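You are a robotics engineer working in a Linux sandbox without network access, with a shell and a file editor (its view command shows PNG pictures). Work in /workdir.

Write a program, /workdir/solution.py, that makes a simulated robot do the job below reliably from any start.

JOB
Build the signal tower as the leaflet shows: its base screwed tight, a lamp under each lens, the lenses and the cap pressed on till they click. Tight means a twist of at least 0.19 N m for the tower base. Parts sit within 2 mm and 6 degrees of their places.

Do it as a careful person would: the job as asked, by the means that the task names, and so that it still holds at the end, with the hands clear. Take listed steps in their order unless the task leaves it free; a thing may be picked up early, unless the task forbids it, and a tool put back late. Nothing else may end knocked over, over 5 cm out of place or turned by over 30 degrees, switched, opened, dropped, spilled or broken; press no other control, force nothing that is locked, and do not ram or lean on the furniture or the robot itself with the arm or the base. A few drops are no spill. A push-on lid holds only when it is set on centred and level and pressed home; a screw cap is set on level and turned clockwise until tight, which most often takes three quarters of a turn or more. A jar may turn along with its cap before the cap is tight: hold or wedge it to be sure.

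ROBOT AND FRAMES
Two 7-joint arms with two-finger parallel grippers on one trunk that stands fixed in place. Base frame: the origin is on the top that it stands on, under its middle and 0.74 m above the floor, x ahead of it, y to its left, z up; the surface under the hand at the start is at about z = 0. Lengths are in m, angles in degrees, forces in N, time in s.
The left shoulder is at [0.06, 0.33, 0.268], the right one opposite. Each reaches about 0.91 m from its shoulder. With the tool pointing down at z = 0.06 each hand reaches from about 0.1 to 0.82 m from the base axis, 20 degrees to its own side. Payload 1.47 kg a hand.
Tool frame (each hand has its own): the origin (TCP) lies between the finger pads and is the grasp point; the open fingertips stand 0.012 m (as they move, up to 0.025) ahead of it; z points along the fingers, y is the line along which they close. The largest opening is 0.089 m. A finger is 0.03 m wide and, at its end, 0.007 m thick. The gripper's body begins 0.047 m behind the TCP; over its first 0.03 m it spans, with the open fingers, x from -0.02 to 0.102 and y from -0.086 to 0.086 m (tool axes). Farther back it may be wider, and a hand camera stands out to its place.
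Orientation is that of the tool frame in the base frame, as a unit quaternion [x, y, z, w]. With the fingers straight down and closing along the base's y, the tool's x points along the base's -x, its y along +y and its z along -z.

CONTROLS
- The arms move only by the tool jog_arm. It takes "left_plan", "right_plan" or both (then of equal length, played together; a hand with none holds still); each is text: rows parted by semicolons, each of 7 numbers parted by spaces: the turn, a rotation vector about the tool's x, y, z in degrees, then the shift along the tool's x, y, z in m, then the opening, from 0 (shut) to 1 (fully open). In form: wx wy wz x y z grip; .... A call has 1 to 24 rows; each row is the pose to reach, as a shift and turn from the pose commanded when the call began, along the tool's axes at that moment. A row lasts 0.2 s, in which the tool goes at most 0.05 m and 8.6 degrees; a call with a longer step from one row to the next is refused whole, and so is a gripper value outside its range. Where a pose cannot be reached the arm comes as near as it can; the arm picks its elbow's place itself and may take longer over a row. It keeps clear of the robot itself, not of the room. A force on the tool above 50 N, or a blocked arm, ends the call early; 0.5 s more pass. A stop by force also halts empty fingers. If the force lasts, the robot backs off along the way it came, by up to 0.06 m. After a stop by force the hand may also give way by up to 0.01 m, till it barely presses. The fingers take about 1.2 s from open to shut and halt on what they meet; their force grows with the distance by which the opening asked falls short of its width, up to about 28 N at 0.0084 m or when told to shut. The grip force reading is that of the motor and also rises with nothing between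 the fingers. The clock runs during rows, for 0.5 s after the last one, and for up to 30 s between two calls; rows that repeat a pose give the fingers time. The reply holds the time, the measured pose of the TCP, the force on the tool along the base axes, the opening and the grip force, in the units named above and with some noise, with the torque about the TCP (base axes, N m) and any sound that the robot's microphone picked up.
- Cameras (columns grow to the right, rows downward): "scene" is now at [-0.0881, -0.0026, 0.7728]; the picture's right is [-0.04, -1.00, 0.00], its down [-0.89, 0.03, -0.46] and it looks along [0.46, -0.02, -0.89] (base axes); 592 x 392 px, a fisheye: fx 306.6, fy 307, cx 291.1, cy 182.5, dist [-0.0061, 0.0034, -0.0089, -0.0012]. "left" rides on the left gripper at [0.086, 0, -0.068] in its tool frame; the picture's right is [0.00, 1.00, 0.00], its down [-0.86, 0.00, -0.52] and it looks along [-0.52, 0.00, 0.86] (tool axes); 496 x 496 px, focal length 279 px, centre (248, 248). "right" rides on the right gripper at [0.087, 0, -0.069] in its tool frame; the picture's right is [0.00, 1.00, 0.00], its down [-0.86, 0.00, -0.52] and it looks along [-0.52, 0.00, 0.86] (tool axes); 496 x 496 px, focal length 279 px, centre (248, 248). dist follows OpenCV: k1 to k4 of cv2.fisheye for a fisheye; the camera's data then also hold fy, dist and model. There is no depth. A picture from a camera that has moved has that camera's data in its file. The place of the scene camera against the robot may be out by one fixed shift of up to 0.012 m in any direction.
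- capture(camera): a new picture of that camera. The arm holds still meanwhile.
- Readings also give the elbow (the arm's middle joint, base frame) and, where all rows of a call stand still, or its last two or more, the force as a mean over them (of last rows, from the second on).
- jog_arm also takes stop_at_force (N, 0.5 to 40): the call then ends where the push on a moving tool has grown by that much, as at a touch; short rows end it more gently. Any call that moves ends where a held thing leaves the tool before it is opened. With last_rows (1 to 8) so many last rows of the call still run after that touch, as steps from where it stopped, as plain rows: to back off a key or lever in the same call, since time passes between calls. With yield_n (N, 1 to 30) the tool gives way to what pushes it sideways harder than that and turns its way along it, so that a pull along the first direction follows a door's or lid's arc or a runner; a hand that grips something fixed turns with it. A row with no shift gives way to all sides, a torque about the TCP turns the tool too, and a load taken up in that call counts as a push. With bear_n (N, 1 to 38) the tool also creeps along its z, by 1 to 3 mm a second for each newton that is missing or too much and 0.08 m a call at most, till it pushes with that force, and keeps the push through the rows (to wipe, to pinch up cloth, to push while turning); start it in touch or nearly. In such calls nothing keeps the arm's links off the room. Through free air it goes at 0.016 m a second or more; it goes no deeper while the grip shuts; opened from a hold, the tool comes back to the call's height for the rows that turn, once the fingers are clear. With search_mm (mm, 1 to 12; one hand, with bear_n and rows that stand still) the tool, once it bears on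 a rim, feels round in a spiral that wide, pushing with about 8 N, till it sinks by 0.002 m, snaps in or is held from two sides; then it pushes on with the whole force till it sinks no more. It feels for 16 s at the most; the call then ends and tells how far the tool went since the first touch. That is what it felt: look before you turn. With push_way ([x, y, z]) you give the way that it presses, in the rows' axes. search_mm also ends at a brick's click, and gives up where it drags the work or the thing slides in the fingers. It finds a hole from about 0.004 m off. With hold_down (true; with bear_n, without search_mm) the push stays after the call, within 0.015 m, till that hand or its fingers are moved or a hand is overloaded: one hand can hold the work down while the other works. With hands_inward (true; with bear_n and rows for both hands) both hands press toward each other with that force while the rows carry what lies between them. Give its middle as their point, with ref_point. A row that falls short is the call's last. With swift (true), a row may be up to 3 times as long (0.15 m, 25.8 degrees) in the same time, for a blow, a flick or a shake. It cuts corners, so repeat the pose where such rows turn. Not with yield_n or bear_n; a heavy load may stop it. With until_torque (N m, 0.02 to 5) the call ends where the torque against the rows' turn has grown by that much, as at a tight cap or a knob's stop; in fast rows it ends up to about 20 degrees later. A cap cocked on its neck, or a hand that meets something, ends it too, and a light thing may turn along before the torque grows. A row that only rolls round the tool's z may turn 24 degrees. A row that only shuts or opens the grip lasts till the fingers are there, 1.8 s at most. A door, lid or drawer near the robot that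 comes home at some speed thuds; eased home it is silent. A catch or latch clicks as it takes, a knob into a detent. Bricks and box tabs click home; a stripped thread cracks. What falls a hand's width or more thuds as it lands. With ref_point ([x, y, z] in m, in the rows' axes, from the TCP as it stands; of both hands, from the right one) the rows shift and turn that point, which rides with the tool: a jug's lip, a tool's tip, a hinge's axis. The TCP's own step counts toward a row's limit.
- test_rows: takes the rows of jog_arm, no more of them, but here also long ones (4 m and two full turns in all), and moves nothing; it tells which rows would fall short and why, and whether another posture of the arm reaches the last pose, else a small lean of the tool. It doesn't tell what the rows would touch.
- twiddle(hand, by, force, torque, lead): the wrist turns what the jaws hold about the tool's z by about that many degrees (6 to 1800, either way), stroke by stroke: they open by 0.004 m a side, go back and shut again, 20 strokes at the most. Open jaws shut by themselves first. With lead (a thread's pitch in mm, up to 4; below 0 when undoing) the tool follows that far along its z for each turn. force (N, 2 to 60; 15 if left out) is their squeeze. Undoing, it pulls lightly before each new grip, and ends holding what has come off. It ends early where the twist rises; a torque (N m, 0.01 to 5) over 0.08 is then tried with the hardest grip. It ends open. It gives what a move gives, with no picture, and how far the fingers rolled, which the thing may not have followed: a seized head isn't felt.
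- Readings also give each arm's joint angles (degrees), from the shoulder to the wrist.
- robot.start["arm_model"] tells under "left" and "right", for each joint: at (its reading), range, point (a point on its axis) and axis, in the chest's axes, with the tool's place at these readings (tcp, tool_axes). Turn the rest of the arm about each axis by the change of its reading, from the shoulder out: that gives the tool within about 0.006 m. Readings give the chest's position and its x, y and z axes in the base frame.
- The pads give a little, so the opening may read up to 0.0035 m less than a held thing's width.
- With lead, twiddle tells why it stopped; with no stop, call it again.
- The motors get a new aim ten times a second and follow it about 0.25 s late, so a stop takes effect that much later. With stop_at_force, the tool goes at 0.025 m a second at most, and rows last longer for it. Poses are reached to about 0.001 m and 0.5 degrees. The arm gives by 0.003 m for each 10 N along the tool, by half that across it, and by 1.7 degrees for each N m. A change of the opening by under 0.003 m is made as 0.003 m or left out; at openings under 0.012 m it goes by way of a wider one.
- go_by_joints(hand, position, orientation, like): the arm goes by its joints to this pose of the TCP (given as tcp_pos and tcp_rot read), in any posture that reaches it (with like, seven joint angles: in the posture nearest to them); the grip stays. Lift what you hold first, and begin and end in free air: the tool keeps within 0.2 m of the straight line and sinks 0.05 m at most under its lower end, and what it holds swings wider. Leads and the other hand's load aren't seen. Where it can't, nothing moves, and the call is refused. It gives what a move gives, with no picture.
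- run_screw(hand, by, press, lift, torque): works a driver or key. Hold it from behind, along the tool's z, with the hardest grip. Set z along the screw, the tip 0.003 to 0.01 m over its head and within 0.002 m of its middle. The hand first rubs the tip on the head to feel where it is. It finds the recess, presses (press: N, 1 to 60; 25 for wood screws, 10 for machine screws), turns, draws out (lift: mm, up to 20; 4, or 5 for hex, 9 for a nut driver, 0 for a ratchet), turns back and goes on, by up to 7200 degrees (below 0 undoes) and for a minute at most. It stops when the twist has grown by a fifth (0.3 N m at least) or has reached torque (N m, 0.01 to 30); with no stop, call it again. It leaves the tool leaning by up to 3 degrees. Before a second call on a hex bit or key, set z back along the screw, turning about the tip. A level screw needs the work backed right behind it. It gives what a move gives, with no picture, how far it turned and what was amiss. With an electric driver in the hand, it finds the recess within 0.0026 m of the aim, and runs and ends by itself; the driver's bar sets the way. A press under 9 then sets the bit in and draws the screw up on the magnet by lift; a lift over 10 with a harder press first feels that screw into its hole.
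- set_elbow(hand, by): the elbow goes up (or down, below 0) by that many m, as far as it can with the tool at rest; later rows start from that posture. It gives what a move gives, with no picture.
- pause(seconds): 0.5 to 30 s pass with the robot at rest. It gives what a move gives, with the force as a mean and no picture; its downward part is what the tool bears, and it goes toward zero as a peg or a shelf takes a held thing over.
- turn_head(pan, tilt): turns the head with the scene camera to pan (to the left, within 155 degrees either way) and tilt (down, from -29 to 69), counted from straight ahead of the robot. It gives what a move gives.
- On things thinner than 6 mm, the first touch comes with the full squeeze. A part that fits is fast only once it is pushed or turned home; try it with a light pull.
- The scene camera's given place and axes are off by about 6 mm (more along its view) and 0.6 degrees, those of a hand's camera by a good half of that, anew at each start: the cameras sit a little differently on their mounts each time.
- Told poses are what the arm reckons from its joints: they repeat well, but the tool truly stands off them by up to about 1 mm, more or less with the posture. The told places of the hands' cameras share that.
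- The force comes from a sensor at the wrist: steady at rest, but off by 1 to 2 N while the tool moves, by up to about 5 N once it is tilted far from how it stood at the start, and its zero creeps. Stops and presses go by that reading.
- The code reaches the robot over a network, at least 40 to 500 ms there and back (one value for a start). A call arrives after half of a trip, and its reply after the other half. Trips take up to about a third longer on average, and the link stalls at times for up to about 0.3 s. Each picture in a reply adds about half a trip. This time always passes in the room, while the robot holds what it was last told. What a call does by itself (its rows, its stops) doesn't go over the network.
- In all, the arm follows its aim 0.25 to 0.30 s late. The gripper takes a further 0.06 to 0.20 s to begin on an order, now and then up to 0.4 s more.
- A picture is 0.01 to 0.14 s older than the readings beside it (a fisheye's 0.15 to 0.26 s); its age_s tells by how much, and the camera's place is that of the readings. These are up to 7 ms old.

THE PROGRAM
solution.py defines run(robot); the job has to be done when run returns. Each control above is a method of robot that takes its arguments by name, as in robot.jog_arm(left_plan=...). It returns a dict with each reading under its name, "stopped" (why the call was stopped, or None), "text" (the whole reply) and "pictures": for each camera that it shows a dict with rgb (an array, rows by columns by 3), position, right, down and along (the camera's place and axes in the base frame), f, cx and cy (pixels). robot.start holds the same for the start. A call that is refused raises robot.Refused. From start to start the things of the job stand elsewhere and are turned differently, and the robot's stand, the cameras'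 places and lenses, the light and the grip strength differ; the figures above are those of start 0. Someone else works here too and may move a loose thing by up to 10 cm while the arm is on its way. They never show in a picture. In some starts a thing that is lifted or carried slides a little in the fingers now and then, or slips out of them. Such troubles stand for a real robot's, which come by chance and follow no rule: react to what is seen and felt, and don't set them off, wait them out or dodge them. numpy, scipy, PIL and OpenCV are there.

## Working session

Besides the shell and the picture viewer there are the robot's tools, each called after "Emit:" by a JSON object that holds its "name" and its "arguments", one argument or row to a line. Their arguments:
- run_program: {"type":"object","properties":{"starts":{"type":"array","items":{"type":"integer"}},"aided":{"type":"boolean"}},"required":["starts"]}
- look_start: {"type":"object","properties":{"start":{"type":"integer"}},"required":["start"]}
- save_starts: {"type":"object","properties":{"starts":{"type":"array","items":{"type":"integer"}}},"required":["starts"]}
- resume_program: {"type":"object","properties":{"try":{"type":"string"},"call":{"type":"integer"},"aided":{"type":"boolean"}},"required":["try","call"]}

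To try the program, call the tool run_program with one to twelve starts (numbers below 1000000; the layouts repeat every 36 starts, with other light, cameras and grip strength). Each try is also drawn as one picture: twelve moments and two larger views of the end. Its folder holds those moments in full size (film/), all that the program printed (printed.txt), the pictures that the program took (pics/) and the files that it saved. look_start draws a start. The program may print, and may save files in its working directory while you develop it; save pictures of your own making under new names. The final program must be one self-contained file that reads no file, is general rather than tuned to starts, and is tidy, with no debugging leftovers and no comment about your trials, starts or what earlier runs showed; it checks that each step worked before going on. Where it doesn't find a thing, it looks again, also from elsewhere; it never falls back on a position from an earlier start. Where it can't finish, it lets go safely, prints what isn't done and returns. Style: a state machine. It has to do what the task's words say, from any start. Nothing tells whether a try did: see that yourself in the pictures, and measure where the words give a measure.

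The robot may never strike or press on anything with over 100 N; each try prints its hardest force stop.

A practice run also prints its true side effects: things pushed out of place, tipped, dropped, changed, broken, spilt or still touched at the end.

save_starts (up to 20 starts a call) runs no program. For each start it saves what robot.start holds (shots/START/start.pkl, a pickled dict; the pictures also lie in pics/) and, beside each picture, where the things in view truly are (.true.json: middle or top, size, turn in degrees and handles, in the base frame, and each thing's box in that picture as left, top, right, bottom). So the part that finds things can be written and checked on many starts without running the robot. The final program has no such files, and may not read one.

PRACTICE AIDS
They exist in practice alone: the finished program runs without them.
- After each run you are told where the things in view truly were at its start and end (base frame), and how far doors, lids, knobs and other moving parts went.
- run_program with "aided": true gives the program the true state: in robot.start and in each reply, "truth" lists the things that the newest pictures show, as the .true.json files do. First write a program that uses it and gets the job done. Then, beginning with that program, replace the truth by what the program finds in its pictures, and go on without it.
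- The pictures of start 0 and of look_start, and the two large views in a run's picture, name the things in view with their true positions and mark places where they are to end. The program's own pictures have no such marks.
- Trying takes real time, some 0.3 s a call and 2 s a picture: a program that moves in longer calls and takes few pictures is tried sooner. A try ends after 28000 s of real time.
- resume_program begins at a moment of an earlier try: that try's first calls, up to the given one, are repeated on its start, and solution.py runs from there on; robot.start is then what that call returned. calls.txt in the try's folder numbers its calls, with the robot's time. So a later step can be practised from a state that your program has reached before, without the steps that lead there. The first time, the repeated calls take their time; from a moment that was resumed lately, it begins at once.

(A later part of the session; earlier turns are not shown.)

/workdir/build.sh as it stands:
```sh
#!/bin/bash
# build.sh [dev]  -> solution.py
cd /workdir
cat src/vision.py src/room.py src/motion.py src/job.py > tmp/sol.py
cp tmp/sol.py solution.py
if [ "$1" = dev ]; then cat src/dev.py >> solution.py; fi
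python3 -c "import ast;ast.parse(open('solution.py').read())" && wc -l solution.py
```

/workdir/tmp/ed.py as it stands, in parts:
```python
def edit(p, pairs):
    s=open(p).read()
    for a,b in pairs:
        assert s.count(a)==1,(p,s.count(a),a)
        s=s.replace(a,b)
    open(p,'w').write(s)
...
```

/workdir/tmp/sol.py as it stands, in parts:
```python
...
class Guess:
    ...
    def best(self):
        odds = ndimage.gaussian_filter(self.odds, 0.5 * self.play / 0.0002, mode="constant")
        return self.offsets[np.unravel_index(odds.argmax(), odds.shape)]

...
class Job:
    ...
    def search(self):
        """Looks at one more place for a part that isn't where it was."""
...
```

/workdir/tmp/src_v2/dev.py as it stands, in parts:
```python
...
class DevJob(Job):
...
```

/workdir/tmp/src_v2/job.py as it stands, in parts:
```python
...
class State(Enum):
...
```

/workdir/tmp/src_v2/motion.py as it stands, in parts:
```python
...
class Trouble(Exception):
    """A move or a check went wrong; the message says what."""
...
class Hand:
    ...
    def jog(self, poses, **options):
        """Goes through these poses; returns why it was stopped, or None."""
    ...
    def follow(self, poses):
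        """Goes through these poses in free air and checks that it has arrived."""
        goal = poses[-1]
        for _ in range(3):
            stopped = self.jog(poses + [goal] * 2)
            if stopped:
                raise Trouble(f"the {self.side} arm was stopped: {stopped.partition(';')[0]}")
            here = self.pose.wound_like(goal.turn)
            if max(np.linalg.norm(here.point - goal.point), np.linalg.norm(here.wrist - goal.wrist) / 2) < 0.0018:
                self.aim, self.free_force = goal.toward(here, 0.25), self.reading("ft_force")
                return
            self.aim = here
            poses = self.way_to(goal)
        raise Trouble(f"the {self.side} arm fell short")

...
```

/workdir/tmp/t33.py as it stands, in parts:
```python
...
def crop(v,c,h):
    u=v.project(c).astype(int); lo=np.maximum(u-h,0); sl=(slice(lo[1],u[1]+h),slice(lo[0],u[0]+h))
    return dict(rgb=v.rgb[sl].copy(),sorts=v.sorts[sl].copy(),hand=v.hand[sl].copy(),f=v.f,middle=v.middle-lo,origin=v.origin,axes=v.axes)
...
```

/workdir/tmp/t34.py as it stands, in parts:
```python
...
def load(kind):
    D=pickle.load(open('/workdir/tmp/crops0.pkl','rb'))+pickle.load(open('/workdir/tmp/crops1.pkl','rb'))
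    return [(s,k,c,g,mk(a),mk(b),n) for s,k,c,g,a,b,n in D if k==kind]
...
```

Emit:
{"name": "resume_program", "arguments": {
  "try": "066_start133",
  "call": 51
}}

```text
start 133: the program ran to its end; ended at 115 s after 0 calls; force stops 0; side effects: st unit is still touched; picture: runs/068_start133/film.png
truly, at the start (base frame, m): weighted tower foot middle [0.18, 0.049, 0.017], turned 130.0 degrees; plug-in lamp middle [0.275, 0.198, 0.02], turned 104.0 degrees; plug-in lamp middle [0.307, 0.27, 0.02], turned -166.0 degrees; plug-in lamp middle [0.236, 0.362, 0.016], turned -171.0 degrees; plug-in lamp middle [0.298, 0.345, 0.016], turned 51.0 degrees; tower base middle [0.193, 0.277, 0.024], turned -27.0 degrees; green lens middle [0.369, -0.152, 0.022], turned 97.0 degrees; blue lens middle [0.248, -0.124, 0.026], turned 41.0 degrees; orange lens middle [0.287, -0.222, 0.026], turned -111.0 degrees; red lens middle [0.187, -0.212, 0.026], turned 102.0 degrees; tower cap middle [0.366, 0.305, 0.014], turned -141.0 degrees; signal tower leaflet middle [0.511, 0.04, 0.133], turned -90.0 degrees; box of terminals middle [0.698, -0.119, 0.215], turned -90.0 degrees; box of crimp lugs middle [0.688, 0.035, 0.2], turned -91.0 degrees; box of terminals middle [0.698, 0.315, 0.165], turned -89.0 degrees; box of crimp lugs middle [0.688, 0.467, 0.16], turned -91.0 degrees
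truly, at the end (base frame, m): weighted tower foot middle [0.18, 0.049, 0.017], turned 130.0 degrees; plug-in lamp middle [0.275, 0.198, 0.02], turned 104.0 degrees; plug-in lamp middle [0.307, 0.27, 0.02], turned -166.0 degrees; plug-in lamp middle [0.236, 0.362, 0.016], turned -171.0 degrees; plug-in lamp middle [0.298, 0.345, 0.016], turned 51.0 degrees; tower base middle [0.194, 0.278, 0.025], turned -27.0 degrees; green lens middle [0.369, -0.152, 0.022], turned 97.0 degrees; blue lens middle [0.248, -0.124, 0.026], turned 41.0 degrees; orange lens middle [0.287, -0.222, 0.026], turned -111.0 degrees; red lens middle [0.187, -0.212, 0.026], turned 102.0 degrees; tower cap middle [0.366, 0.305, 0.014], turned -141.0 degrees; lamp tray middle [0.271, 0.25, 0.007], turned -90.0 degrees; orange work t-shirt middle [0.222, 0.569, 0.04], its own corners (two of the hem, then the upper outer ends) [[0.101, 0.572, 0.002], [0.232, 0.581, 0.002], [0.125, 0.456, 0.009], [0.137, 0.633, 0.001]], the middle of its top edge [0.338, 0.543, 0.005], 14% lying open; signal tower leaflet middle [0.511, 0.04, 0.133], turned -90.0 degrees; box of wall plugs middle [0.693, -0.433, 0.26], turned -90.0 degrees; lens tray middle [0.241, -0.17, 0.006], turned -90.0 degrees
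time_s: 114.4
left_tcp_pos: [0.1995, 0.2751, 0.0634]
left_tcp_rot: [0.973, -0.173, -0.152, -0.028]
left_ft_force: [0.2, -1.9, 6.7]
left_mean force: [0.22, -0.45, 3.24]
left_wrist_torque: [0.1, -0.01, 0.01]
left_finger_gap: 0.0441
left_gripper_force: 27.2
left_joint angles: [39.1, -36.3, -22.9, 175.1, -15.1, 58.2, 12.3]
left_elbow: [-0.0321, 0.4311, 0.533]
left joints allow a turn about the tool's z of: [230.0, -190.0]
```

Emit:
{"name": "resume_program", "arguments": {
  "try": "066_start133",
  "call": 53
}}

```text
start 133: the program ran to its end; ended at 118 s after 0 calls; force stops 0; side effects: st unit is still touched; picture: runs/069_start133/film.png
truly, at the start (base frame, m): weighted tower foot middle [0.18, 0.049, 0.017], turned 130.0 degrees; plug-in lamp middle [0.275, 0.198, 0.02], turned 104.0 degrees; plug-in lamp middle [0.307, 0.27, 0.02], turned -166.0 degrees; plug-in lamp middle [0.236, 0.362, 0.016], turned -171.0 degrees; plug-in lamp middle [0.298, 0.345, 0.016], turned 51.0 degrees; tower base middle [0.193, 0.277, 0.024], turned -27.0 degrees; green lens middle [0.369, -0.152, 0.022], turned 97.0 degrees; blue lens middle [0.248, -0.124, 0.026], turned 41.0 degrees; orange lens middle [0.287, -0.222, 0.026], turned -111.0 degrees; red lens middle [0.187, -0.212, 0.026], turned 102.0 degrees; tower cap middle [0.366, 0.305, 0.014], turned -141.0 degrees; signal tower leaflet middle [0.511, 0.04, 0.133], turned -90.0 degrees; box of terminals middle [0.698, -0.119, 0.215], turned -90.0 degrees; box of crimp lugs middle [0.688, 0.035, 0.2], turned -91.0 degrees; box of terminals middle [0.698, 0.315, 0.165], turned -89.0 degrees; box of crimp lugs middle [0.688, 0.467, 0.16], turned -91.0 degrees
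truly, at the end (base frame, m): weighted tower foot middle [0.18, 0.049, 0.017], turned 130.0 degrees; plug-in lamp middle [0.275, 0.198, 0.02], turned 104.0 degrees; plug-in lamp middle [0.236, 0.362, 0.016], turned -171.0 degrees; tower base middle [0.194, 0.277, 0.024], turned -27.0 degrees; green lens middle [0.369, -0.152, 0.022], turned 97.0 degrees; blue lens middle [0.248, -0.124, 0.026], turned 41.0 degrees; orange lens middle [0.287, -0.222, 0.026], turned -111.0 degrees; red lens middle [0.187, -0.212, 0.026], turned 102.0 degrees; lamp tray middle [0.271, 0.25, 0.006], turned -90.0 degrees; orange work t-shirt middle [0.222, 0.569, 0.04], its own corners (two of the hem, then the upper outer ends) [[0.101, 0.572, 0.002], [0.232, 0.581, 0.002], [0.125, 0.456, 0.009], [0.137, 0.633, 0.001]], the middle of its top edge [0.338, 0.543, 0.005], 14% lying open; signal tower leaflet middle [0.511, 0.04, 0.133], turned -90.0 degrees; box of wall plugs middle [0.693, -0.433, 0.26], turned -90.0 degrees; lens tray middle [0.241, -0.17, 0.006], turned -90.0 degrees; box of wall plugs middle [0.693, -0.436, 0.18], turned -91.0 degrees
time_s: 117.6
left_tcp_pos: [0.2001, 0.2751, 0.0638]
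left_tcp_rot: [0.973, -0.173, -0.152, -0.022]
left_ft_force: [-0.2, 0.8, 29.4]
left_mean force: [0.24, 2.17, 28.98]
left_wrist_torque: [-0.26, 0.2, 0.11]
left_finger_gap: 0.0411
left_gripper_force: 27.5
left_joint angles: [38.8, -36.6, -23.4, 175.1, -15.0, 58.2, 11.6]
left_elbow: [-0.0331, 0.4311, 0.532]
left joints allow a turn about the tool's z of: [160.0, -160.0]
```

```bash
cd /workdir && ./build.sh && cmp solution.py tmp/final_v2.py && echo restored
```

```text
1834 solution.py
restored
```

```bash
cd /workdir; cat > tmp/t46.py <<'E'
import re,glob,collections,numpy as np
G=collections.defaultdict(list)
for f in sorted(glob.glob('/workdir/runs/0[3-9]*/log.txt')):
    if int(f[14:17])<34: continue
    st=None; L=open(f).read().split('\n')
    for i,l in enumerate(L):
        if l.startswith('=='): st=l.split()[1:3]
        elif st and st[0] in('CARRY','SET_DOWN','SEAT') and ' jog ' in l:
            if st[0]!='CARRY' and (i+3>=len(L) or any(x.startswith('==') or x.startswith('!!') for x in L[i+1:i+4])): continue
            G[(st[0],st[1] if st[1] in('lamp','cap','base') else 'lens')].append((float(re.search(r' g([\d.]+)',l)[1]),f[14:-8],l.split()[0],'left the tool' in l))
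for k,v in sorted(G.items()):
    g=np.array([x[0] for x in v if not x[3]]); w=18 if k[1]=='lamp' else 50
    print(k,len(g),np.percentile(g,[0,0.2,1,5,50,95,99,99.8,100]).round(1))
    odd=[(x[0],x[1],x[2]) for x in v if not x[3] and not w-3.2<x[0]<w+0.7]
    print('    ',len(odd),odd[:14])
E
python3 tmp/t46.py
```

```text
('CARRY', 'base') 143 [ 0.   0.   0.  48.8 49.7 50.2 61.9 62.1 62.1]
     14 [(62.1, '038_start1', '#48'), (0.0, '038_start1', '#49'), (61.6, '038_start6', '#48'), (0.0, '038_start6', '#49'), (62.1, '041_start1', '#48'), (0.0, '041_start1', '#49'), (61.6, '041_start5', '#48'), (0.0, '041_start5', '#49'), (61.6, '045_start10', '#48'), (0.0, '045_start10', '#49'), (61.2, '045_start11', '#48'), (0.0, '045_start11', '#49'), (61.6, '045_start15', '#48'), (0.0, '045_start15', '#49')]
('CARRY', 'cap') 118 [ 0.  11.4 48.6 49.  49.6 50.1 52.8 59.3 61.3]
     5 [(52.8, '035_start47', '#367'), (52.8, '035_start47', '#368'), (52.0, '035_start47', '#369'), (61.3, '038_start1', '#477'), (0.0, '038_start1', '#478')]
('CARRY', 'lamp') 538 [ 0.   0.   0.  17.1 17.8 18.2 29.7 30.4 30.5]
     48 [(29.6, '038_start0', '#180'), (0.0, '038_start0', '#181'), (29.7, '038_start1', '#114'), (0.0, '038_start1', '#115'), (29.7, '038_start1', '#201'), (0.0, '038_start1', '#202'), (29.7, '038_start1', '#388'), (0.0, '038_start1', '#389'), (29.6, '038_start3', '#90'), (0.0, '038_start3', '#91'), (29.6, '038_start3', '#244'), (0.0, '038_start3', '#245'), (29.3, '038_start5', '#283'), (0.0, '038_start5', '#284')]
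('CARRY', 'lens') 535 [ 0.   0.   0.  48.6 49.6 50.2 62.1 62.1 62.1]
     52 [(61.2, '038_start5', '#176'), (0.0, '038_start5', '#177'), (60.8, '038_start5', '#328'), (0.0, '038_start5', '#329'), (62.0, '038_start6', '#235'), (0.0, '038_start6', '#236'), (61.2, '038_start7', '#118'), (0.0, '038_start7', '#119'), (61.5, '038_start7', '#228'), (0.0, '038_start7', '#229'), (61.1, '041_start0', '#347'), (0.0, '041_start0', '#348'), (62.1, '041_start1', '#153'), (0.0, '041_start1', '#154')]
('SEAT', 'base') 975 [48.8 48.8 49.1 49.2 49.7 50.  50.2 50.2 50.2]
     0 []
('SEAT', 'cap') 338 [48.  48.  48.6 49.  49.6 50.1 50.2 50.2 50.2]
     0 []
('SEAT', 'lamp') 5030 [17.  17.1 17.1 17.2 17.7 18.1 18.1 18.2 18.3]
     0 []
('SEAT', 'lens') 1461 [48.6 48.6 48.7 48.8 49.6 50.  50.2 50.2 50.3]
     0 []
('SET_DOWN', 'base') 11 [39.9 39.9 39.9 40.  50.  50.5 50.7 50.8 50.8]
     3 [(50.8, '041_start5', '#105'), (39.9, '045_start11', '#131'), (40.0, '045_start15', '#125')]
('SET_DOWN', 'lamp') 49 [17.1 17.1 17.1 17.2 17.5 32.  32.3 32.3 32.3]
     4 [(32.3, '041_start5', '#397'), (32.3, '041_start5', '#572'), (32.0, '045_start10', '#360'), (32.0, '052_start1046', '#297')]
('SET_DOWN', 'lens') 30 [48.3 48.3 48.3 48.3 49.2 50.  50.  50.  50. ]
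     0 []
```

```bash
cd /workdir && PYTHONPATH=tmp python3 - <<'E'
from ed import *
edit('src/motion.py',[('''        """Goes through these poses in free air and checks that it has arrived."""
        goal = poses[-1]
        for _ in range(3):
            stopped = self.jog(poses + [goal] * 2)
            if stopped:
''','''        """Goes through these poses in free air and checks that it has arrived, with what it held."""
        goal, gap = poses[-1], self.gap
        for _ in range(3):
            stopped = self.jog(poses + [goal] * 2)
            if self.load is not None and self.gap < gap - 0.004:
                raise Trouble(f"the {self.load.kind} slipped out")
            if stopped:
''')])
E
cat > tmp/exp_short.py <<'E'
_step = DevJob.step
def _short(s, state):
    return State.END if state is State.SCREW else _step(s, state)
DevJob.step = _short
E
./resume.sh 067_start133 47 tmp/exp_short.py; grep -n "load is not None\|\.load = " src/job.py src/motion.py
```

```text
1937 solution.py
runs/067_start133/s0047_GRIP.bin
src/job.py:241:            hand.load = hand.pose.holds(part.moved(part.centre - slide * UP))
src/job.py:256:        hand.load = None
src/job.py:266:        hand.load = None
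src/job.py:406:        hand.load = hand.pose.holds(part)
src/job.py:602:            hand.load = hand.pose.holds(part.moved(part.top))
src/job.py:646:        if hand.load is not None:
src/motion.py:105:        self.load = None            # the held part, in the tool's frame
src/motion.py:136:        return View(picture, np.median(self.tints, axis=0), self.mount, self.gap, holding=self.load is not None)
src/motion.py:165:            if self.load is not None and self.gap < gap - 0.004:
src/motion.py:219:        return self.load is not None and -0.004 < self.gap - self.load_width() < 0.0012
```

Emit:
{"name": "resume_program", "arguments": {
  "try": "066_start133",
  "call": 47
}}

```text
start 133: the program ran to its end; ended at 136 s after 16 calls; force stops 0; side effects: none; picture: runs/070_start133/film.png
truly, at the start (base frame, m): weighted tower foot middle [0.18, 0.049, 0.017], turned 130.0 degrees; plug-in lamp middle [0.275, 0.198, 0.02], turned 104.0 degrees; plug-in lamp middle [0.307, 0.27, 0.02], turned -166.0 degrees; plug-in lamp middle [0.236, 0.362, 0.016], turned -171.0 degrees; plug-in lamp middle [0.298, 0.345, 0.016], turned 51.0 degrees; tower base middle [0.193, 0.277, 0.024], turned -27.0 degrees; green lens middle [0.369, -0.152, 0.022], turned 97.0 degrees; blue lens middle [0.248, -0.124, 0.026], turned 41.0 degrees; orange lens middle [0.287, -0.222, 0.026], turned -111.0 degrees; red lens middle [0.187, -0.212, 0.026], turned 102.0 degrees; tower cap middle [0.366, 0.305, 0.014], turned -141.0 degrees; signal tower leaflet middle [0.511, 0.04, 0.133], turned -90.0 degrees; box of terminals middle [0.698, -0.119, 0.215], turned -90.0 degrees; box of crimp lugs middle [0.688, 0.035, 0.2], turned -91.0 degrees; box of terminals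 middle [0.698, 0.315, 0.165], turned -89.0 degrees; box of crimp lugs middle [0.688, 0.467, 0.16], turned -91.0 degrees
truly, at the end (base frame, m): weighted tower foot middle [0.18, 0.049, 0.017], turned 129.0 degrees; plug-in lamp middle [0.275, 0.198, 0.02], turned 104.0 degrees; plug-in lamp middle [0.307, 0.27, 0.02], turned -166.0 degrees; plug-in lamp middle [0.236, 0.362, 0.016], turned -171.0 degrees; plug-in lamp middle [0.298, 0.345, 0.016], turned 51.0 degrees; tower base middle [0.18, 0.049, 0.048], turned -42.0 degrees; green lens middle [0.369, -0.152, 0.022], turned 97.0 degrees; blue lens middle [0.248, -0.124, 0.026], turned 41.0 degrees; orange lens middle [0.287, -0.222, 0.026], turned -111.0 degrees; red lens middle [0.187, -0.212, 0.026], turned 102.0 degrees; tower cap middle [0.366, 0.305, 0.014], turned -141.0 degrees; lamp tray middle [0.271, 0.25, 0.007], turned -90.0 degrees; lens tray middle [0.241, -0.17, 0.006], turned -90.0 degrees; signal tower leaflet middle [0.511, 0.04, 0.133], turned -90.0 degrees; box of wall plugs middle [0.693, -0.433, 0.26], turned -90.0 degrees; box of wall plugs middle [0.693, -0.436, 0.18], turned -91.0 degrees
Not done: base, lamp, green, lamp, blue, lamp, orange, lamp, red, cap (it was tried again and again).
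calls 63 time 135.6
```

```bash
cd /workdir && ./build.sh && python3 tmp/lint.py && cp solution.py tmp/final_v3.py && rm -rf tmp/src_v3 && cp -r src tmp/src_v3 && diff tmp/final_v2.py solution.py
```

```text
1836 solution.py
once: ['NOTHING', 'approach', 'carry', 'choose', 'finish', 'inspect', 'mend', 'prepare', 'press', 'recover', 'screw', 'search', 'set_down', 'survey']
long: []
no doc: ['State', '__init__', '__init__', '__init__', '__init__']
undefined: set()
1837
1065,1066c1065,1066
<         """Goes through these poses in free air and checks that it has arrived."""
<         goal = poses[-1]
---
>         """Goes through these poses in free air and checks that it has arrived, with what it held."""
>         goal, gap = poses[-1], self.gap
1068a1069,1070
>             if self.load is not None and self.gap < gap - 0.004:
>                 raise Trouble(f"the {self.load.kind} slipped out")
```

Emit:
{"name": "run_program", "arguments": {
  "starts": [140,141,142,143,144,145,146,147,148,149,150,151]
}}

```text
start 140: the program ran to its end; ended at 859 s after 448 calls; force stops 0; side effects: none; picture: runs/071_start140/film.png
truly, at the start (base frame, m): weighted tower foot middle [0.336, -0.003, 0.017], turned 135.0 degrees; plug-in lamp middle [0.35, 0.329, 0.009], turned -22.0 degrees; plug-in lamp middle [0.272, 0.148, 0.02], turned 16.0 degrees; plug-in lamp middle [0.418, 0.27, 0.02], turned 26.0 degrees; plug-in lamp middle [0.291, 0.191, 0.02], turned -172.0 degrees; tower base middle [0.278, 0.252, 0.024], turned -59.0 degrees; green lens middle [0.332, -0.261, 0.026], turned 90.0 degrees; blue lens middle [0.25, -0.179, 0.026], turned 90.0 degrees; orange lens middle [0.332, -0.179, 0.026], turned 90.0 degrees; red lens middle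 [0.41, -0.243, 0.022], turned 25.0 degrees; tower cap middle [0.366, 0.236, 0.014], turned 90.0 degrees; box of terminals middle [0.748, 0.265, 0.165], turned -89.0 degrees; lamp tray middle [0.321, 0.2, 0.007], turned -90.0 degrees; signal tower leaflet middle [0.561, 0.008, 0.133], turned -91.0 degrees; box of wood screws middle [0.733, 0.126, 0.17], turned -91.0 degrees; box of crimp lugs middle [0.738, 0.417, 0.16], turned -91.0 degrees
truly, at the end (base frame, m): weighted tower foot middle [0.336, -0.002, 0.017], turned 135.0 degrees; tower base middle [0.336, -0.002, 0.04], turned -53.0 degrees; green lens middle [0.336, -0.002, 0.076], turned 92.0 degrees; blue lens middle [0.336, -0.002, 0.114], turned 101.0 degrees; orange lens middle [0.336, -0.002, 0.152], turned 109.0 degrees; red lens middle [0.336, -0.002, 0.191], turned 75.0 degrees; tower cap middle [0.336, -0.002, 0.217], turned 110.0 degrees; orange work t-shirt middle [0.273, 0.519, 0.04], its own corners (two of the hem, then the upper outer ends) [[0.151, 0.522, 0.002], [0.282, 0.531, 0.002], [0.175, 0.406, 0.009], [0.188, 0.583, 0.001]], the middle of its top edge [0.388, 0.493, 0.005], 14% lying open; lens tray middle [0.291, -0.22, 0.006], turned -90.0 degrees; lamp tray middle [0.321, 0.2, 0.007], turned -90.0 degrees
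The tower is built: the base took 0.32 N m, and the lenses and the cap clicked.

start 141: the program ran to its end; ended at 811 s after 413 calls; force stops 0; side effects: none; picture: runs/071_start141/film.png
truly, at the start (base frame, m): weighted tower foot middle [0.231, -0.005, 0.017], turned 118.0 degrees; plug-in lamp middle [0.253, 0.185, 0.02], turned 53.0 degrees; plug-in lamp middle [0.334, 0.309, 0.016], turned 59.0 degrees; plug-in lamp middle [0.208, 0.19, 0.02], turned 157.0 degrees; plug-in lamp middle [0.317, 0.24, 0.02], turned 89.0 degrees; tower base middle [0.266, 0.236, 0.024], turned 90.0 degrees; green lens middle [0.33, -0.251, 0.026], turned 103.0 degrees; blue lens middle [0.25, -0.179, 0.026], turned 90.0 degrees; orange lens middle [0.332, -0.179, 0.026], turned 90.0 degrees; red lens middle [0.25, -0.261, 0.026], turned 90.0 degrees; tower cap middle [0.418, 0.233, 0.014], turned 175.0 degrees; signal tower leaflet middle [0.561, -0.01, 0.133], turned -90.0 degrees; lamp tray middle [0.321, 0.2, 0.007], turned -90.0 degrees; box of terminals middle [0.748, -0.169, 0.215], turned -90.0 degrees; box of crimp lugs middle [0.738, -0.015, 0.2], turned -91.0 degrees; lens tray middle [0.291, -0.22, 0.006], turned -90.0 degrees
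truly, at the end (base frame, m): weighted tower foot middle [0.231, -0.004, 0.017], turned 118.0 degrees; tower base middle [0.231, -0.004, 0.04], turned 20.0 degrees; green lens middle [0.231, -0.004, 0.076], turned 100.0 degrees; blue lens middle [0.231, -0.004, 0.114], turned 91.0 degrees; orange lens middle [0.231, -0.004, 0.152], turned 101.0 degrees; red lens middle [0.231, -0.004, 0.191], turned 113.0 degrees; tower cap middle [0.231, -0.004, 0.217], turned -122.0 degrees; orange work t-shirt middle [0.273, 0.519, 0.04], its own corners (two of the hem, then the upper outer ends) [[0.151, 0.522, 0.002], [0.282, 0.531, 0.002], [0.175, 0.406, 0.009], [0.188, 0.583, 0.001]], the middle of its top edge [0.388, 0.493, 0.005], 14% lying open; lens tray middle [0.291, -0.22, 0.006], turned -90.0 degrees; lamp tray middle [0.321, 0.2, 0.007], turned -90.0 degrees
The tower is built: the base took 0.32 N m, and the lenses and the cap clicked.

start 142: the program ran to its end; ended at 849 s after 422 calls; force stops 0; side effects: none; picture: runs/071_start142/film.png
truly, at the start (base frame, m): weighted tower foot middle [0.236, 0.093, 0.017], turned 94.0 degrees; plug-in lamp middle [0.305, 0.329, 0.02], turned 24.0 degrees; plug-in lamp middle [0.431, 0.392, 0.016], turned -163.0 degrees; plug-in lamp middle [0.332, 0.247, 0.02], turned 69.0 degrees; tower base middle [0.246, 0.324, 0.024], turned 78.0 degrees; green lens middle [0.332, -0.161, 0.026], turned 90.0 degrees; blue lens middle [0.25, -0.079, 0.026], turned 90.0 degrees; orange lens middle [0.319, -0.071, 0.026], turned 173.0 degrees; red lens middle [0.25, -0.161, 0.026], turned 90.0 degrees; tower cap middle [0.366, 0.336, 0.014], turned 90.0 degrees; signal tower leaflet middle [0.564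, 0.076, 0.133], turned -91.0 degrees; box of crimp lugs middle [0.738, 0.085, 0.2], turned -91.0 degrees; box of terminals middle [0.748, -0.069, 0.215], turned -90.0 degrees; box of crimp lugs middle [0.738, 0.517, 0.16], turned -91.0 degrees; box of terminals middle [0.748, 0.365, 0.165], turned -89.0 degrees; lamp tray middle [0.321, 0.3, 0.007], turned -90.0 degrees
truly, at the end (base frame, m): weighted tower foot middle [0.236, 0.093, 0.017], turned 94.0 degrees; tower base middle [0.236, 0.093, 0.04], turned 9.0 degrees; green lens middle [0.236, 0.093, 0.076], turned 133.0 degrees; blue lens middle [0.236, 0.093, 0.114], turned 110.0 degrees; orange lens middle [0.236, 0.093, 0.152], turned -156.0 degrees; red lens middle [0.236, 0.093, 0.191], turned 90.0 degrees; tower cap middle [0.236, 0.093, 0.217], turned -10.0 degrees; lamp tray middle [0.321, 0.3, 0.007], turned -90.0 degrees; orange work t-shirt middle [0.273, 0.619, 0.04], its own corners (two of the hem, then the upper outer ends) [[0.151, 0.622, 0.002], [0.282, 0.631, 0.002], [0.175, 0.506, 0.009], [0.188, 0.683, 0.001]], the middle of its top edge [0.388, 0.593, 0.005], 14% lying open; lens tray middle [0.291, -0.12, 0.006], turned -90.0 degrees
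The tower is built: the base took 0.34 N m, and the lenses and the cap clicked.

start 143: the program ran to its end; ended at 846 s after 412 calls; force stops 0; side effects: none; picture: runs/071_start143/film.png
truly, at the start (base frame, m): weighted tower foot middle [0.223, -0.013, 0.017], turned -178.0 degrees; plug-in lamp middle [0.369, 0.163, 0.02], turned 110.0 degrees; plug-in lamp middle [0.273, 0.159, 0.02], turned -59.0 degrees; plug-in lamp middle [0.408, 0.329, 0.009], turned -169.0 degrees; plug-in lamp middle [0.405, 0.158, 0.02], turned -90.0 degrees; tower base middle [0.149, 0.21, 0.02], turned -62.0 degrees; green lens middle [0.408, -0.225, 0.022], turned -70.0 degrees; blue lens middle [0.334, -0.249, 0.026], turned -13.0 degrees; orange lens middle [0.332, -0.179, 0.026], turned 90.0 degrees; red lens middle [0.25, -0.261, 0.026], turned 90.0 degrees; tower cap middle [0.325, 0.225, 0.014], turned 14.0 degrees; signal tower leaflet middle [0.561, -0.01, 0.133], turned -90.0 degrees; lens tray middle [0.291, -0.22, 0.006], turned -90.0 degrees; box of terminals middle [0.748, -0.169, 0.215], turned -90.0 degrees; lamp tray middle [0.321, 0.2, 0.007], turned -90.0 degrees; box of crimp lugs middle [0.738, -0.015, 0.2], turned -91.0 degrees
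truly, at the end (base frame, m): weighted tower foot middle [0.223, -0.013, 0.017], turned -178.0 degrees; tower base middle [0.223, -0.013, 0.04], turned -87.0 degrees; green lens middle [0.223, -0.013, 0.076], turned -74.0 degrees; blue lens middle [0.223, -0.013, 0.114], turned -16.0 degrees; orange lens middle [0.223, -0.013, 0.152], turned 100.0 degrees; red lens middle [0.223, -0.013, 0.191], turned 84.0 degrees; tower cap middle [0.223, -0.013, 0.217], turned -6.0 degrees; orange work t-shirt middle [0.273, 0.519, 0.04], its own corners (two of the hem, then the upper outer ends) [[0.151, 0.522, 0.002], [0.282, 0.531, 0.002], [0.175, 0.406, 0.009], [0.188, 0.583, 0.001]], the middle of its top edge [0.388, 0.493, 0.005], 14% lying open; lens tray middle [0.291, -0.22, 0.006], turned -90.0 degrees; lamp tray middle [0.321, 0.2, 0.007], turned -90.0 degrees
The tower is built: the base took 0.35 N m, and the lenses and the cap clicked.

start 144: the program ran to its end; ended at 855 s after 393 calls; force stops 0; side effects: none; picture: runs/071_start144/film.png
truly, at the start (base frame, m): weighted tower foot middle [0.337, -0.044, 0.017], turned -162.0 degrees; plug-in lamp middle [0.237, 0.108, 0.02], turned -90.0 degrees; plug-in lamp middle [0.279, 0.094, 0.02], turned -110.0 degrees; plug-in lamp middle [0.421, 0.224, 0.02], turned 151.0 degrees; plug-in lamp middle [0.293, 0.216, 0.02], turned 57.0 degrees; tower base middle [0.233, 0.191, 0.024], turned -155.0 degrees; green lens middle [0.414, -0.286, 0.022], turned 57.0 degrees; blue lens middle [0.25, -0.229, 0.026], turned 90.0 degrees; orange lens middle [0.321, -0.251, 0.026], turned 10.0 degrees; red lens middle [0.25, -0.311, 0.026], turned 90.0 degrees; tower cap middle [0.344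, 0.105, 0.016], turned -103.0 degrees; signal tower leaflet middle [0.564, -0.045, 0.133], turned -90.0 degrees; lens tray middle [0.291, -0.27, 0.006], turned -90.0 degrees; lamp tray middle [0.321, 0.15, 0.007], turned -90.0 degrees; box of terminals middle [0.748, -0.219, 0.215], turned -90.0 degrees; box of terminals middle [0.748, -0.217, 0.165], turned -91.0 degrees
truly, at the end (base frame, m): weighted tower foot middle [0.336, -0.043, 0.017], turned -162.0 degrees; plug-in lamp middle [0.336, -0.043, 0.18], turned -145.0 degrees; tower base middle [0.336, -0.043, 0.04], turned 146.0 degrees; green lens middle [0.336, -0.043, 0.076], turned 127.0 degrees; blue lens middle [0.336, -0.043, 0.114], turned 160.0 degrees; orange lens middle [0.336, -0.043, 0.152], turned 19.0 degrees; red lens middle [0.336, -0.043, 0.191], turned 99.0 degrees; tower cap middle [0.336, -0.043, 0.217], turned -122.0 degrees; orange work t-shirt middle [0.273, 0.469, 0.04], its own corners (two of the hem, then the upper outer ends) [[0.151, 0.472, 0.002], [0.282, 0.481, 0.002], [0.175, 0.356, 0.009], [0.187, 0.533, 0.001]], the middle of its top edge [0.388, 0.443, 0.005], 14% lying open; lens tray middle [0.291, -0.27, 0.006], turned -90.0 degrees; lamp tray middle [0.321, 0.15, 0.007], turned -90.0 degrees
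The tower is built: the base took 0.32 N m, and the lenses and the cap clicked.

start 145: the program ran to its end; ended at 786 s after 401 calls; force stops 0; side effects: none; picture: runs/071_start145/film.png
truly, at the start (base frame, m): weighted tower foot middle [0.222, -0.068, 0.017], turned 62.0 degrees; plug-in lamp middle [0.208, 0.115, 0.02], turned -90.0 degrees; plug-in lamp middle [0.293, 0.108, 0.02], turned -90.0 degrees; plug-in lamp middle [0.349, 0.108, 0.02], turned -90.0 degrees; plug-in lamp middle [0.405, 0.108, 0.02], turned -90.0 degrees; tower base middle [0.242, 0.175, 0.024], turned 7.0 degrees; green lens middle [0.332, -0.311, 0.026], turned 90.0 degrees; blue lens middle [0.25, -0.229, 0.026], turned 90.0 degrees; orange lens middle [0.431, -0.339, 0.022], turned -156.0 degrees; red lens middle [0.25, -0.311, 0.026], turned 90.0 degrees; tower cap middle [0.423, 0.265, 0.01], turned -104.0 degrees; lens tray middle [0.291, -0.27, 0.006], turned -90.0 degrees; lamp tray middle [0.321, 0.15, 0.007], turned -90.0 degrees; signal tower leaflet middle [0.561, -0.06, 0.133], turned -90.0 degrees; box of terminals middle [0.748, -0.219, 0.215], turned -90.0 degrees; box of terminals middle [0.748, -0.217, 0.165], turned -91.0 degrees
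truly, at the end (base frame, m): weighted tower foot middle [0.222, -0.068, 0.017], turned 62.0 degrees; tower base middle [0.222, -0.068, 0.04], turned 15.0 degrees; green lens middle [0.222, -0.068, 0.076], turned 129.0 degrees; blue lens middle [0.222, -0.068, 0.114], turned 80.0 degrees; orange lens middle [0.222, -0.068, 0.152], turned -96.0 degrees; red lens middle [0.222, -0.068, 0.191], turned 111.0 degrees; tower cap middle [0.222, -0.068, 0.217], turned -102.0 degrees; orange work t-shirt middle [0.273, 0.469, 0.04], its own corners (two of the hem, then the upper outer ends) [[0.151, 0.472, 0.002], [0.282, 0.481, 0.002], [0.175, 0.356, 0.009], [0.187, 0.533, 0.001]], the middle of its top edge [0.388, 0.443, 0.005], 14% lying open; lens tray middle [0.291, -0.27, 0.006], turned -90.0 degrees; lamp tray middle [0.321, 0.151, 0.007], turned -90.0 degrees
The tower is built: the base took 0.30 N m, and the lenses and the cap clicked.

start 146: the program ran to its end; ended at 869 s after 439 calls; force stops 0; side effects: none; picture: runs/071_start146/film.png
truly, at the start (base frame, m): weighted tower foot middle [0.317, 0.037, 0.017], turned 64.0 degrees; plug-in lamp middle [0.322, 0.384, 0.009], turned -10.0 degrees; plug-in lamp middle [0.254, 0.198, 0.02], turned -149.0 degrees; plug-in lamp middle [0.372, 0.362, 0.016], turned 43.0 degrees; plug-in lamp middle [0.405, 0.208, 0.02], turned -90.0 degrees; tower base middle [0.254, 0.265, 0.024], turned -101.0 degrees; green lens middle [0.344, -0.201, 0.026], turned 107.0 degrees; blue lens middle [0.428, -0.234, 0.022], turned 136.0 degrees; orange lens middle [0.256, -0.217, 0.026], turned -4.0 degrees; red lens middle [0.248, -0.123, 0.026], turned 111.0 degrees; tower cap middle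 [0.387, 0.294, 0.014], turned -159.0 degrees; signal tower leaflet middle [0.56, 0.074, 0.133], turned -90.0 degrees; lamp tray middle [0.321, 0.25, 0.007], turned -90.0 degrees; lens tray middle [0.291, -0.17, 0.006], turned -90.0 degrees; box of wood screws middle [0.733, 0.176, 0.17], turned -91.0 degrees; box of terminals middle [0.748, 0.315, 0.165], turned -89.0 degrees
truly, at the end (base frame, m): weighted tower foot middle [0.317, 0.037, 0.017], turned 64.0 degrees; tower base middle [0.317, 0.037, 0.04], turned -92.0 degrees; green lens middle [0.317, 0.037, 0.076], turned 141.0 degrees; blue lens middle [0.317, 0.037, 0.114], turned 168.0 degrees; orange lens middle [0.317, 0.037, 0.152], turned -7.0 degrees; red lens middle [0.317, 0.037, 0.191], turned 111.0 degrees; tower cap middle [0.317, 0.037, 0.217], turned -135.0 degrees; orange work t-shirt middle [0.273, 0.569, 0.04], its own corners (two of the hem, then the upper outer ends) [[0.151, 0.572, 0.002], [0.282, 0.581, 0.002], [0.175, 0.456, 0.009], [0.188, 0.633, 0.001]], the middle of its top edge [0.388, 0.543, 0.005], 14% lying open; lamp tray middle [0.321, 0.25, 0.007], turned -90.0 degrees; lens tray middle [0.291, -0.17, 0.006], turned -90.0 degrees
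The tower is built: the base took 0.32 N m, and the lenses and the cap clicked.

start 147: the program ran to its end; ended at 808 s after 412 calls; force stops 0; side effects: none; picture: runs/071_start147/film.png
truly, at the start (base frame, m): weighted tower foot middle [0.25, -0.013, 0.017], turned -98.0 degrees; plug-in lamp middle [0.383, 0.198, 0.02], turned -52.0 degrees; plug-in lamp middle [0.385, 0.243, 0.02], turned -101.0 degrees; plug-in lamp middle [0.26, 0.18, 0.02], turned 47.0 degrees; plug-in lamp middle [0.377, 0.297, 0.016], turned 133.0 degrees; tower base middle [0.266, 0.236, 0.024], turned 90.0 degrees; green lens middle [0.43, -0.251, 0.022], turned 86.0 degrees; blue lens middle [0.25, -0.179, 0.026], turned 90.0 degrees; orange lens middle [0.343, -0.265, 0.026], turned 163.0 degrees; red lens middle [0.25, -0.261, 0.026], turned 90.0 degrees; tower cap middle [0.306, 0.311, 0.01], turned 174.0 degrees; lamp tray middle [0.321, 0.2, 0.007], turned -90.0 degrees; signal tower leaflet middle [0.569, -0.073, 0.133], turned -90.0 degrees; lens tray middle [0.291, -0.22, 0.006], turned -90.0 degrees; box of terminals middle [0.748, 0.265, 0.165], turned -89.0 degrees; box of wood screws middle [0.733, 0.126, 0.17], turned -91.0 degrees
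truly, at the end (base frame, m): weighted tower foot middle [0.25, -0.013, 0.017], turned -98.0 degrees; tower base middle [0.25, -0.013, 0.04], turned 54.0 degrees; green lens middle [0.25, -0.013, 0.076], turned 29.0 degrees; blue lens middle [0.25, -0.013, 0.114], turned 92.0 degrees; orange lens middle [0.25, -0.013, 0.152], turned -166.0 degrees; red lens middle [0.25, -0.013, 0.191], turned 91.0 degrees; tower cap middle [0.25, -0.013, 0.217], turned -177.0 degrees; orange work t-shirt middle [0.273, 0.519, 0.04], its own corners (two of the hem, then the upper outer ends) [[0.151, 0.522, 0.002], [0.282, 0.531, 0.002], [0.175, 0.406, 0.009], [0.187, 0.583, 0.001]], the middle of its top edge [0.388, 0.493, 0.005], 14% lying open; lens tray middle [0.291, -0.22, 0.006], turned -90.0 degrees; lamp tray middle [0.321, 0.2, 0.007], turned -90.0 degrees
The tower is built: the base took 0.34 N m, and the lenses and the cap clicked.

start 148: the program ran to its end; ended at 884 s after 423 calls; force stops 0; side effects: none; picture: runs/071_start148/film.png
truly, at the start (base frame, m): weighted tower foot middle [0.217, 0.001, 0.017], turned 51.0 degrees; plug-in lamp middle [0.369, 0.177, 0.02], turned 76.0 degrees; plug-in lamp middle [0.206, 0.147, 0.02], turned -12.0 degrees; plug-in lamp middle [0.353, 0.313, 0.016], turned 146.0 degrees; plug-in lamp middle [0.413, 0.334, 0.009], turned -1.0 degrees; tower base middle [0.166, 0.235, 0.02], turned 0.0 degrees; green lens middle [0.332, -0.261, 0.026], turned 90.0 degrees; blue lens middle [0.25, -0.179, 0.026], turned 90.0 degrees; orange lens middle [0.332, -0.179, 0.026], turned 90.0 degrees; red lens middle [0.25, -0.261, 0.026], turned 90.0 degrees; tower cap middle [0.408, 0.235, 0.014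], turned 175.0 degrees; signal tower leaflet middle [0.558, 0.02, 0.133], turned -90.0 degrees; lens tray middle [0.291, -0.22, 0.006], turned -90.0 degrees; box of terminals middle [0.748, -0.169, 0.215], turned -90.0 degrees; box of terminals middle [0.748, -0.167, 0.165], turned -91.0 degrees; lamp tray middle [0.321, 0.2, 0.007], turned -90.0 degrees
truly, at the end (base frame, m): weighted tower foot middle [0.217, 0.001, 0.017], turned 51.0 degrees; tower base middle [0.217, 0.001, 0.04], turned -14.0 degrees; green lens middle [0.217, 0.001, 0.076], turned 101.0 degrees; blue lens middle [0.217, 0.001, 0.114], turned 90.0 degrees; orange lens middle [0.217, 0.001, 0.152], turned 98.0 degrees; red lens middle [0.217, 0.001, 0.191], turned 111.0 degrees; tower cap middle [0.217, 0.001, 0.217], turned -177.0 degrees; orange work t-shirt middle [0.273, 0.519, 0.04], its own corners (two of the hem, then the upper outer ends) [[0.151, 0.522, 0.002], [0.282, 0.531, 0.002], [0.175, 0.406, 0.009], [0.188, 0.583, 0.001]], the middle of its top edge [0.388, 0.493, 0.005], 14% lying open; lens tray middle [0.291, -0.22, 0.006], turned -90.0 degrees; lamp tray middle [0.32, 0.2, 0.007], turned -90.0 degrees
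The tower is built: the base took 0.32 N m, and the lenses and the cap clicked.

start 149: the program ran to its end; ended at 950 s after 404 calls; force stops 0; side effects: none; picture: runs/071_start149/film.png
truly, at the start (base frame, m): weighted tower foot middle [0.343, -0.016, 0.017], turned 141.0 degrees; plug-in lamp middle [0.209, 0.161, 0.02], turned 123.0 degrees; plug-in lamp middle [0.364, 0.227, 0.02], turned -35.0 degrees; plug-in lamp middle [0.426, 0.261, 0.02], turned 178.0 degrees; plug-in lamp middle [0.405, 0.158, 0.02], turned -90.0 degrees; tower base middle [0.238, 0.249, 0.024], turned -65.0 degrees; green lens middle [0.332, -0.261, 0.026], turned 90.0 degrees; blue lens middle [0.243, -0.196, 0.026], turned 0.0 degrees; orange lens middle [0.483, -0.274, 0.022], turned 103.0 degrees; red lens middle [0.235, -0.267, 0.026], turned -26.0 degrees; tower cap middle [0.405, 0.311, 0.01], turned 96.0 degrees; signal tower leaflet middle [0.57, 0.011, 0.133], turned -90.0 degrees; lamp tray middle [0.321, 0.2, 0.007], turned -90.0 degrees; box of wood screws middle [0.733, 0.126, 0.17], turned -91.0 degrees; lens tray middle [0.291, -0.22, 0.006], turned -90.0 degrees; box of terminals middle [0.748, 0.265, 0.165], turned -89.0 degrees
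truly, at the end (base frame, m): weighted tower foot middle [0.343, -0.016, 0.017], turned 141.0 degrees; tower base middle [0.343, -0.016, 0.04], turned -68.0 degrees; green lens middle [0.343, -0.016, 0.076], turned 109.0 degrees; blue lens middle [0.343, -0.016, 0.114], turned -20.0 degrees; orange lens middle [0.343, -0.016, 0.152], turned 133.0 degrees; red lens middle [0.343, -0.016, 0.191], turned -27.0 degrees; tower cap middle [0.343, -0.016, 0.217], turned 117.0 degrees; orange work t-shirt middle [0.273, 0.519, 0.04], its own corners (two of the hem, then the upper outer ends) [[0.151, 0.522, 0.002], [0.282, 0.531, 0.002], [0.175, 0.406, 0.009], [0.187, 0.583, 0.001]], the middle of its top edge [0.388, 0.493, 0.005], 14% lying open; lens tray middle [0.291, -0.22, 0.006], turned -90.0 degrees; lamp tray middle [0.321, 0.2, 0.007], turned -90.0 degrees
The tower is built: the base took 0.33 N m, and the lenses and the cap clicked.

start 150: the program ran to its end; ended at 805 s after 402 calls; force stops 0; side effects: none; picture: runs/071_start150/film.png
truly, at the start (base frame, m): weighted tower foot middle [0.215, 0.008, 0.017], turned 79.0 degrees; plug-in lamp middle [0.232, 0.204, 0.02], turned 89.0 degrees; plug-in lamp middle [0.319, 0.17, 0.02], turned 115.0 degrees; plug-in lamp middle [0.36, 0.31, 0.016], turned -82.0 degrees; plug-in lamp middle [0.343, 0.232, 0.02], turned -123.0 degrees; tower base middle [0.268, 0.257, 0.024], turned -109.0 degrees; green lens middle [0.415, -0.221, 0.022], turned -160.0 degrees; blue lens middle [0.25, -0.179, 0.026], turned 90.0 degrees; orange lens middle [0.332, -0.179, 0.026], turned 90.0 degrees; red lens middle [0.291, -0.254, 0.026], turned -29.0 degrees; tower cap middle [0.399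, 0.251, 0.014], turned 91.0 degrees; signal tower leaflet middle [0.564, 0.002, 0.133], turned -91.0 degrees; box of terminals middle [0.748, -0.169, 0.215], turned -90.0 degrees; box of crimp lugs middle [0.738, -0.015, 0.2], turned -91.0 degrees; lamp tray middle [0.321, 0.2, 0.007], turned -90.0 degrees; box of wood screws middle [0.733, 0.126, 0.17], turned -91.0 degrees
truly, at the end (base frame, m): weighted tower foot middle [0.214, 0.008, 0.017], turned 79.0 degrees; tower base middle [0.214, 0.008, 0.04], turned -172.0 degrees; green lens middle [0.214, 0.008, 0.076], turned -84.0 degrees; blue lens middle [0.214, 0.008, 0.114], turned 171.0 degrees; orange lens middle [0.214, 0.008, 0.152], turned 110.0 degrees; red lens middle [0.214, 0.008, 0.191], turned -28.0 degrees; tower cap middle [0.214, 0.008, 0.217], turned 103.0 degrees; orange work t-shirt middle [0.273, 0.519, 0.04], its own corners (two of the hem, then the upper outer ends) [[0.151, 0.522, 0.002], [0.282, 0.531, 0.002], [0.175, 0.406, 0.009], [0.187, 0.583, 0.001]], the middle of its top edge [0.388, 0.493, 0.005], 14% lying open; lens tray middle [0.291, -0.22, 0.006], turned -90.0 degrees; lamp tray middle [0.321, 0.201, 0.007], turned -90.0 degrees
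The tower is built: the base took 0.33 N m, and the lenses and the cap clicked.

start 151: the program ran to its end; ended at 873 s after 411 calls; force stops 0; side effects: none; picture: runs/071_start151/film.png
truly, at the start (base frame, m): weighted tower foot middle [0.216, 0.0, 0.017], turned 166.0 degrees; plug-in lamp middle [0.254, 0.188, 0.02], turned -93.0 degrees; plug-in lamp middle [0.308, 0.177, 0.02], turned -37.0 degrees; plug-in lamp middle [0.407, 0.292, 0.016], turned 98.0 degrees; plug-in lamp middle [0.415, 0.233, 0.02], turned -111.0 degrees; tower base middle [0.143, 0.232, 0.02], turned -92.0 degrees; green lens middle [0.431, -0.286, 0.022], turned -83.0 degrees; blue lens middle [0.25, -0.179, 0.026], turned 90.0 degrees; orange lens middle [0.332, -0.179, 0.026], turned 90.0 degrees; red lens middle [0.25, -0.261, 0.026], turned 90.0 degrees; tower cap middle [0.403, 0.162, 0.016], turned -4.0 degrees; lamp tray middle [0.321, 0.2, 0.007], turned -90.0 degrees; signal tower leaflet middle [0.561, -0.01, 0.133], turned -90.0 degrees; lens tray middle [0.291, -0.22, 0.006], turned -90.0 degrees; box of wood screws middle [0.733, 0.126, 0.17], turned -91.0 degrees; box of terminals middle [0.748, -0.169, 0.215], turned -90.0 degrees
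truly, at the end (base frame, m): weighted tower foot middle [0.216, -0.001, 0.017], turned 166.0 degrees; tower base middle [0.216, -0.001, 0.04], turned -90.0 degrees; green lens middle [0.216, -0.001, 0.076], turned -36.0 degrees; blue lens middle [0.216, -0.001, 0.114], turned 170.0 degrees; orange lens middle [0.216, -0.001, 0.152], turned 112.0 degrees; red lens middle [0.216, -0.001, 0.191], turned 150.0 degrees; tower cap middle [0.216, -0.001, 0.217], turned -45.0 degrees; orange work t-shirt middle [0.273, 0.519, 0.04], its own corners (two of the hem, then the upper outer ends) [[0.151, 0.522, 0.002], [0.282, 0.531, 0.002], [0.175, 0.406, 0.009], [0.187, 0.583, 0.001]], the middle of its top edge [0.388, 0.493, 0.005], 14% lying open; lens tray middle [0.291, -0.22, 0.006], turned -90.0 degrees; lamp tray middle [0.321, 0.199, 0.007], turned -90.0 degrees
The tower is built: the base took 0.31 N m, and the lenses and the cap clicked.
```

```bash
cd /workdir; cat > tmp/t47.py <<'E'
"""t47.py NNN: for each run, the last oblique view of the tower's top at each lamp level, and the end frame"""
import sys,glob,json,numpy as np
from PIL import Image, ImageDraw
runs=sorted(glob.glob(f'/workdir/runs/{sys.argv[1]}_*')); S=120
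W=Image.new('RGB',(10*S,(len(runs)+1)//2*S))
feet=json.loads(sys.argv[2])
for k,(r,foot) in enumerate(zip(runs,feet)):
    x0,y0=(k%2)*5*S,(k//2)*S
    cams=[(f,json.load(open(f))) for f in sorted(glob.glob(r+'/pics/*.json')) if '000_' not in f]
    for j in range(4):
        top=np.array([*foot,0.082+0.038*j]); best=None
        for f,c in cams:
            d=top-np.array(c['position']); A=np.array([c['right'],c['down'],c['along']]); l=A@d
            if abs(-d[2]-0.132)<0.006 and abs(np.hypot(*d[:2])-0.086)<0.004 and c['along'][2]<-0.84: best=(f,l[:2]/l[2]*c['f']+248)
        if best:
            u,v=best[1]; W.paste(Image.open(best[0][:-4]+'png').convert('RGB').crop((int(u-75),int(v-95),int(u+75),int(v+55))).resize((S,S),Image.LANCZOS),(x0+j*S,y0))
    im=Image.open(sorted(glob.glob(r+'/film/*.png'))[-1]).convert('RGB'); w,h=im.size
    W.paste(im.crop((int(w*0.1),int(h*0.05),int(w*0.1)+int(h*0.8),int(h*0.85))).resize((S,S),Image.LANCZOS),(x0+4*S,y0)); ImageDraw.Draw(W).text((x0+2,y0+2),r[-3:],fill=(255,0,255))
W.save('/workdir/tmp/a.png')
E
ls runs/071_start140/film; python3 tmp/t47.py 071 "[[0.336,-0.002],[0.231,-0.004],[0.236,0.093],[0.223,-0.013],[0.336,-0.043],[0.222,-0.068],[0.317,0.037],[0.25,-0.013],[0.217,0.001],[0.343,-0.016],[0.214,0.008],[0.216,-0.001]]"
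```

```text
00_0s.png
01_25s.png
02_57s.png
03_94s.png
04_119s.png
05_227s.png
06_284s.png
07_353s.png
08_444s.png
09_578s.png
10_718s.png
11_859s.png
```

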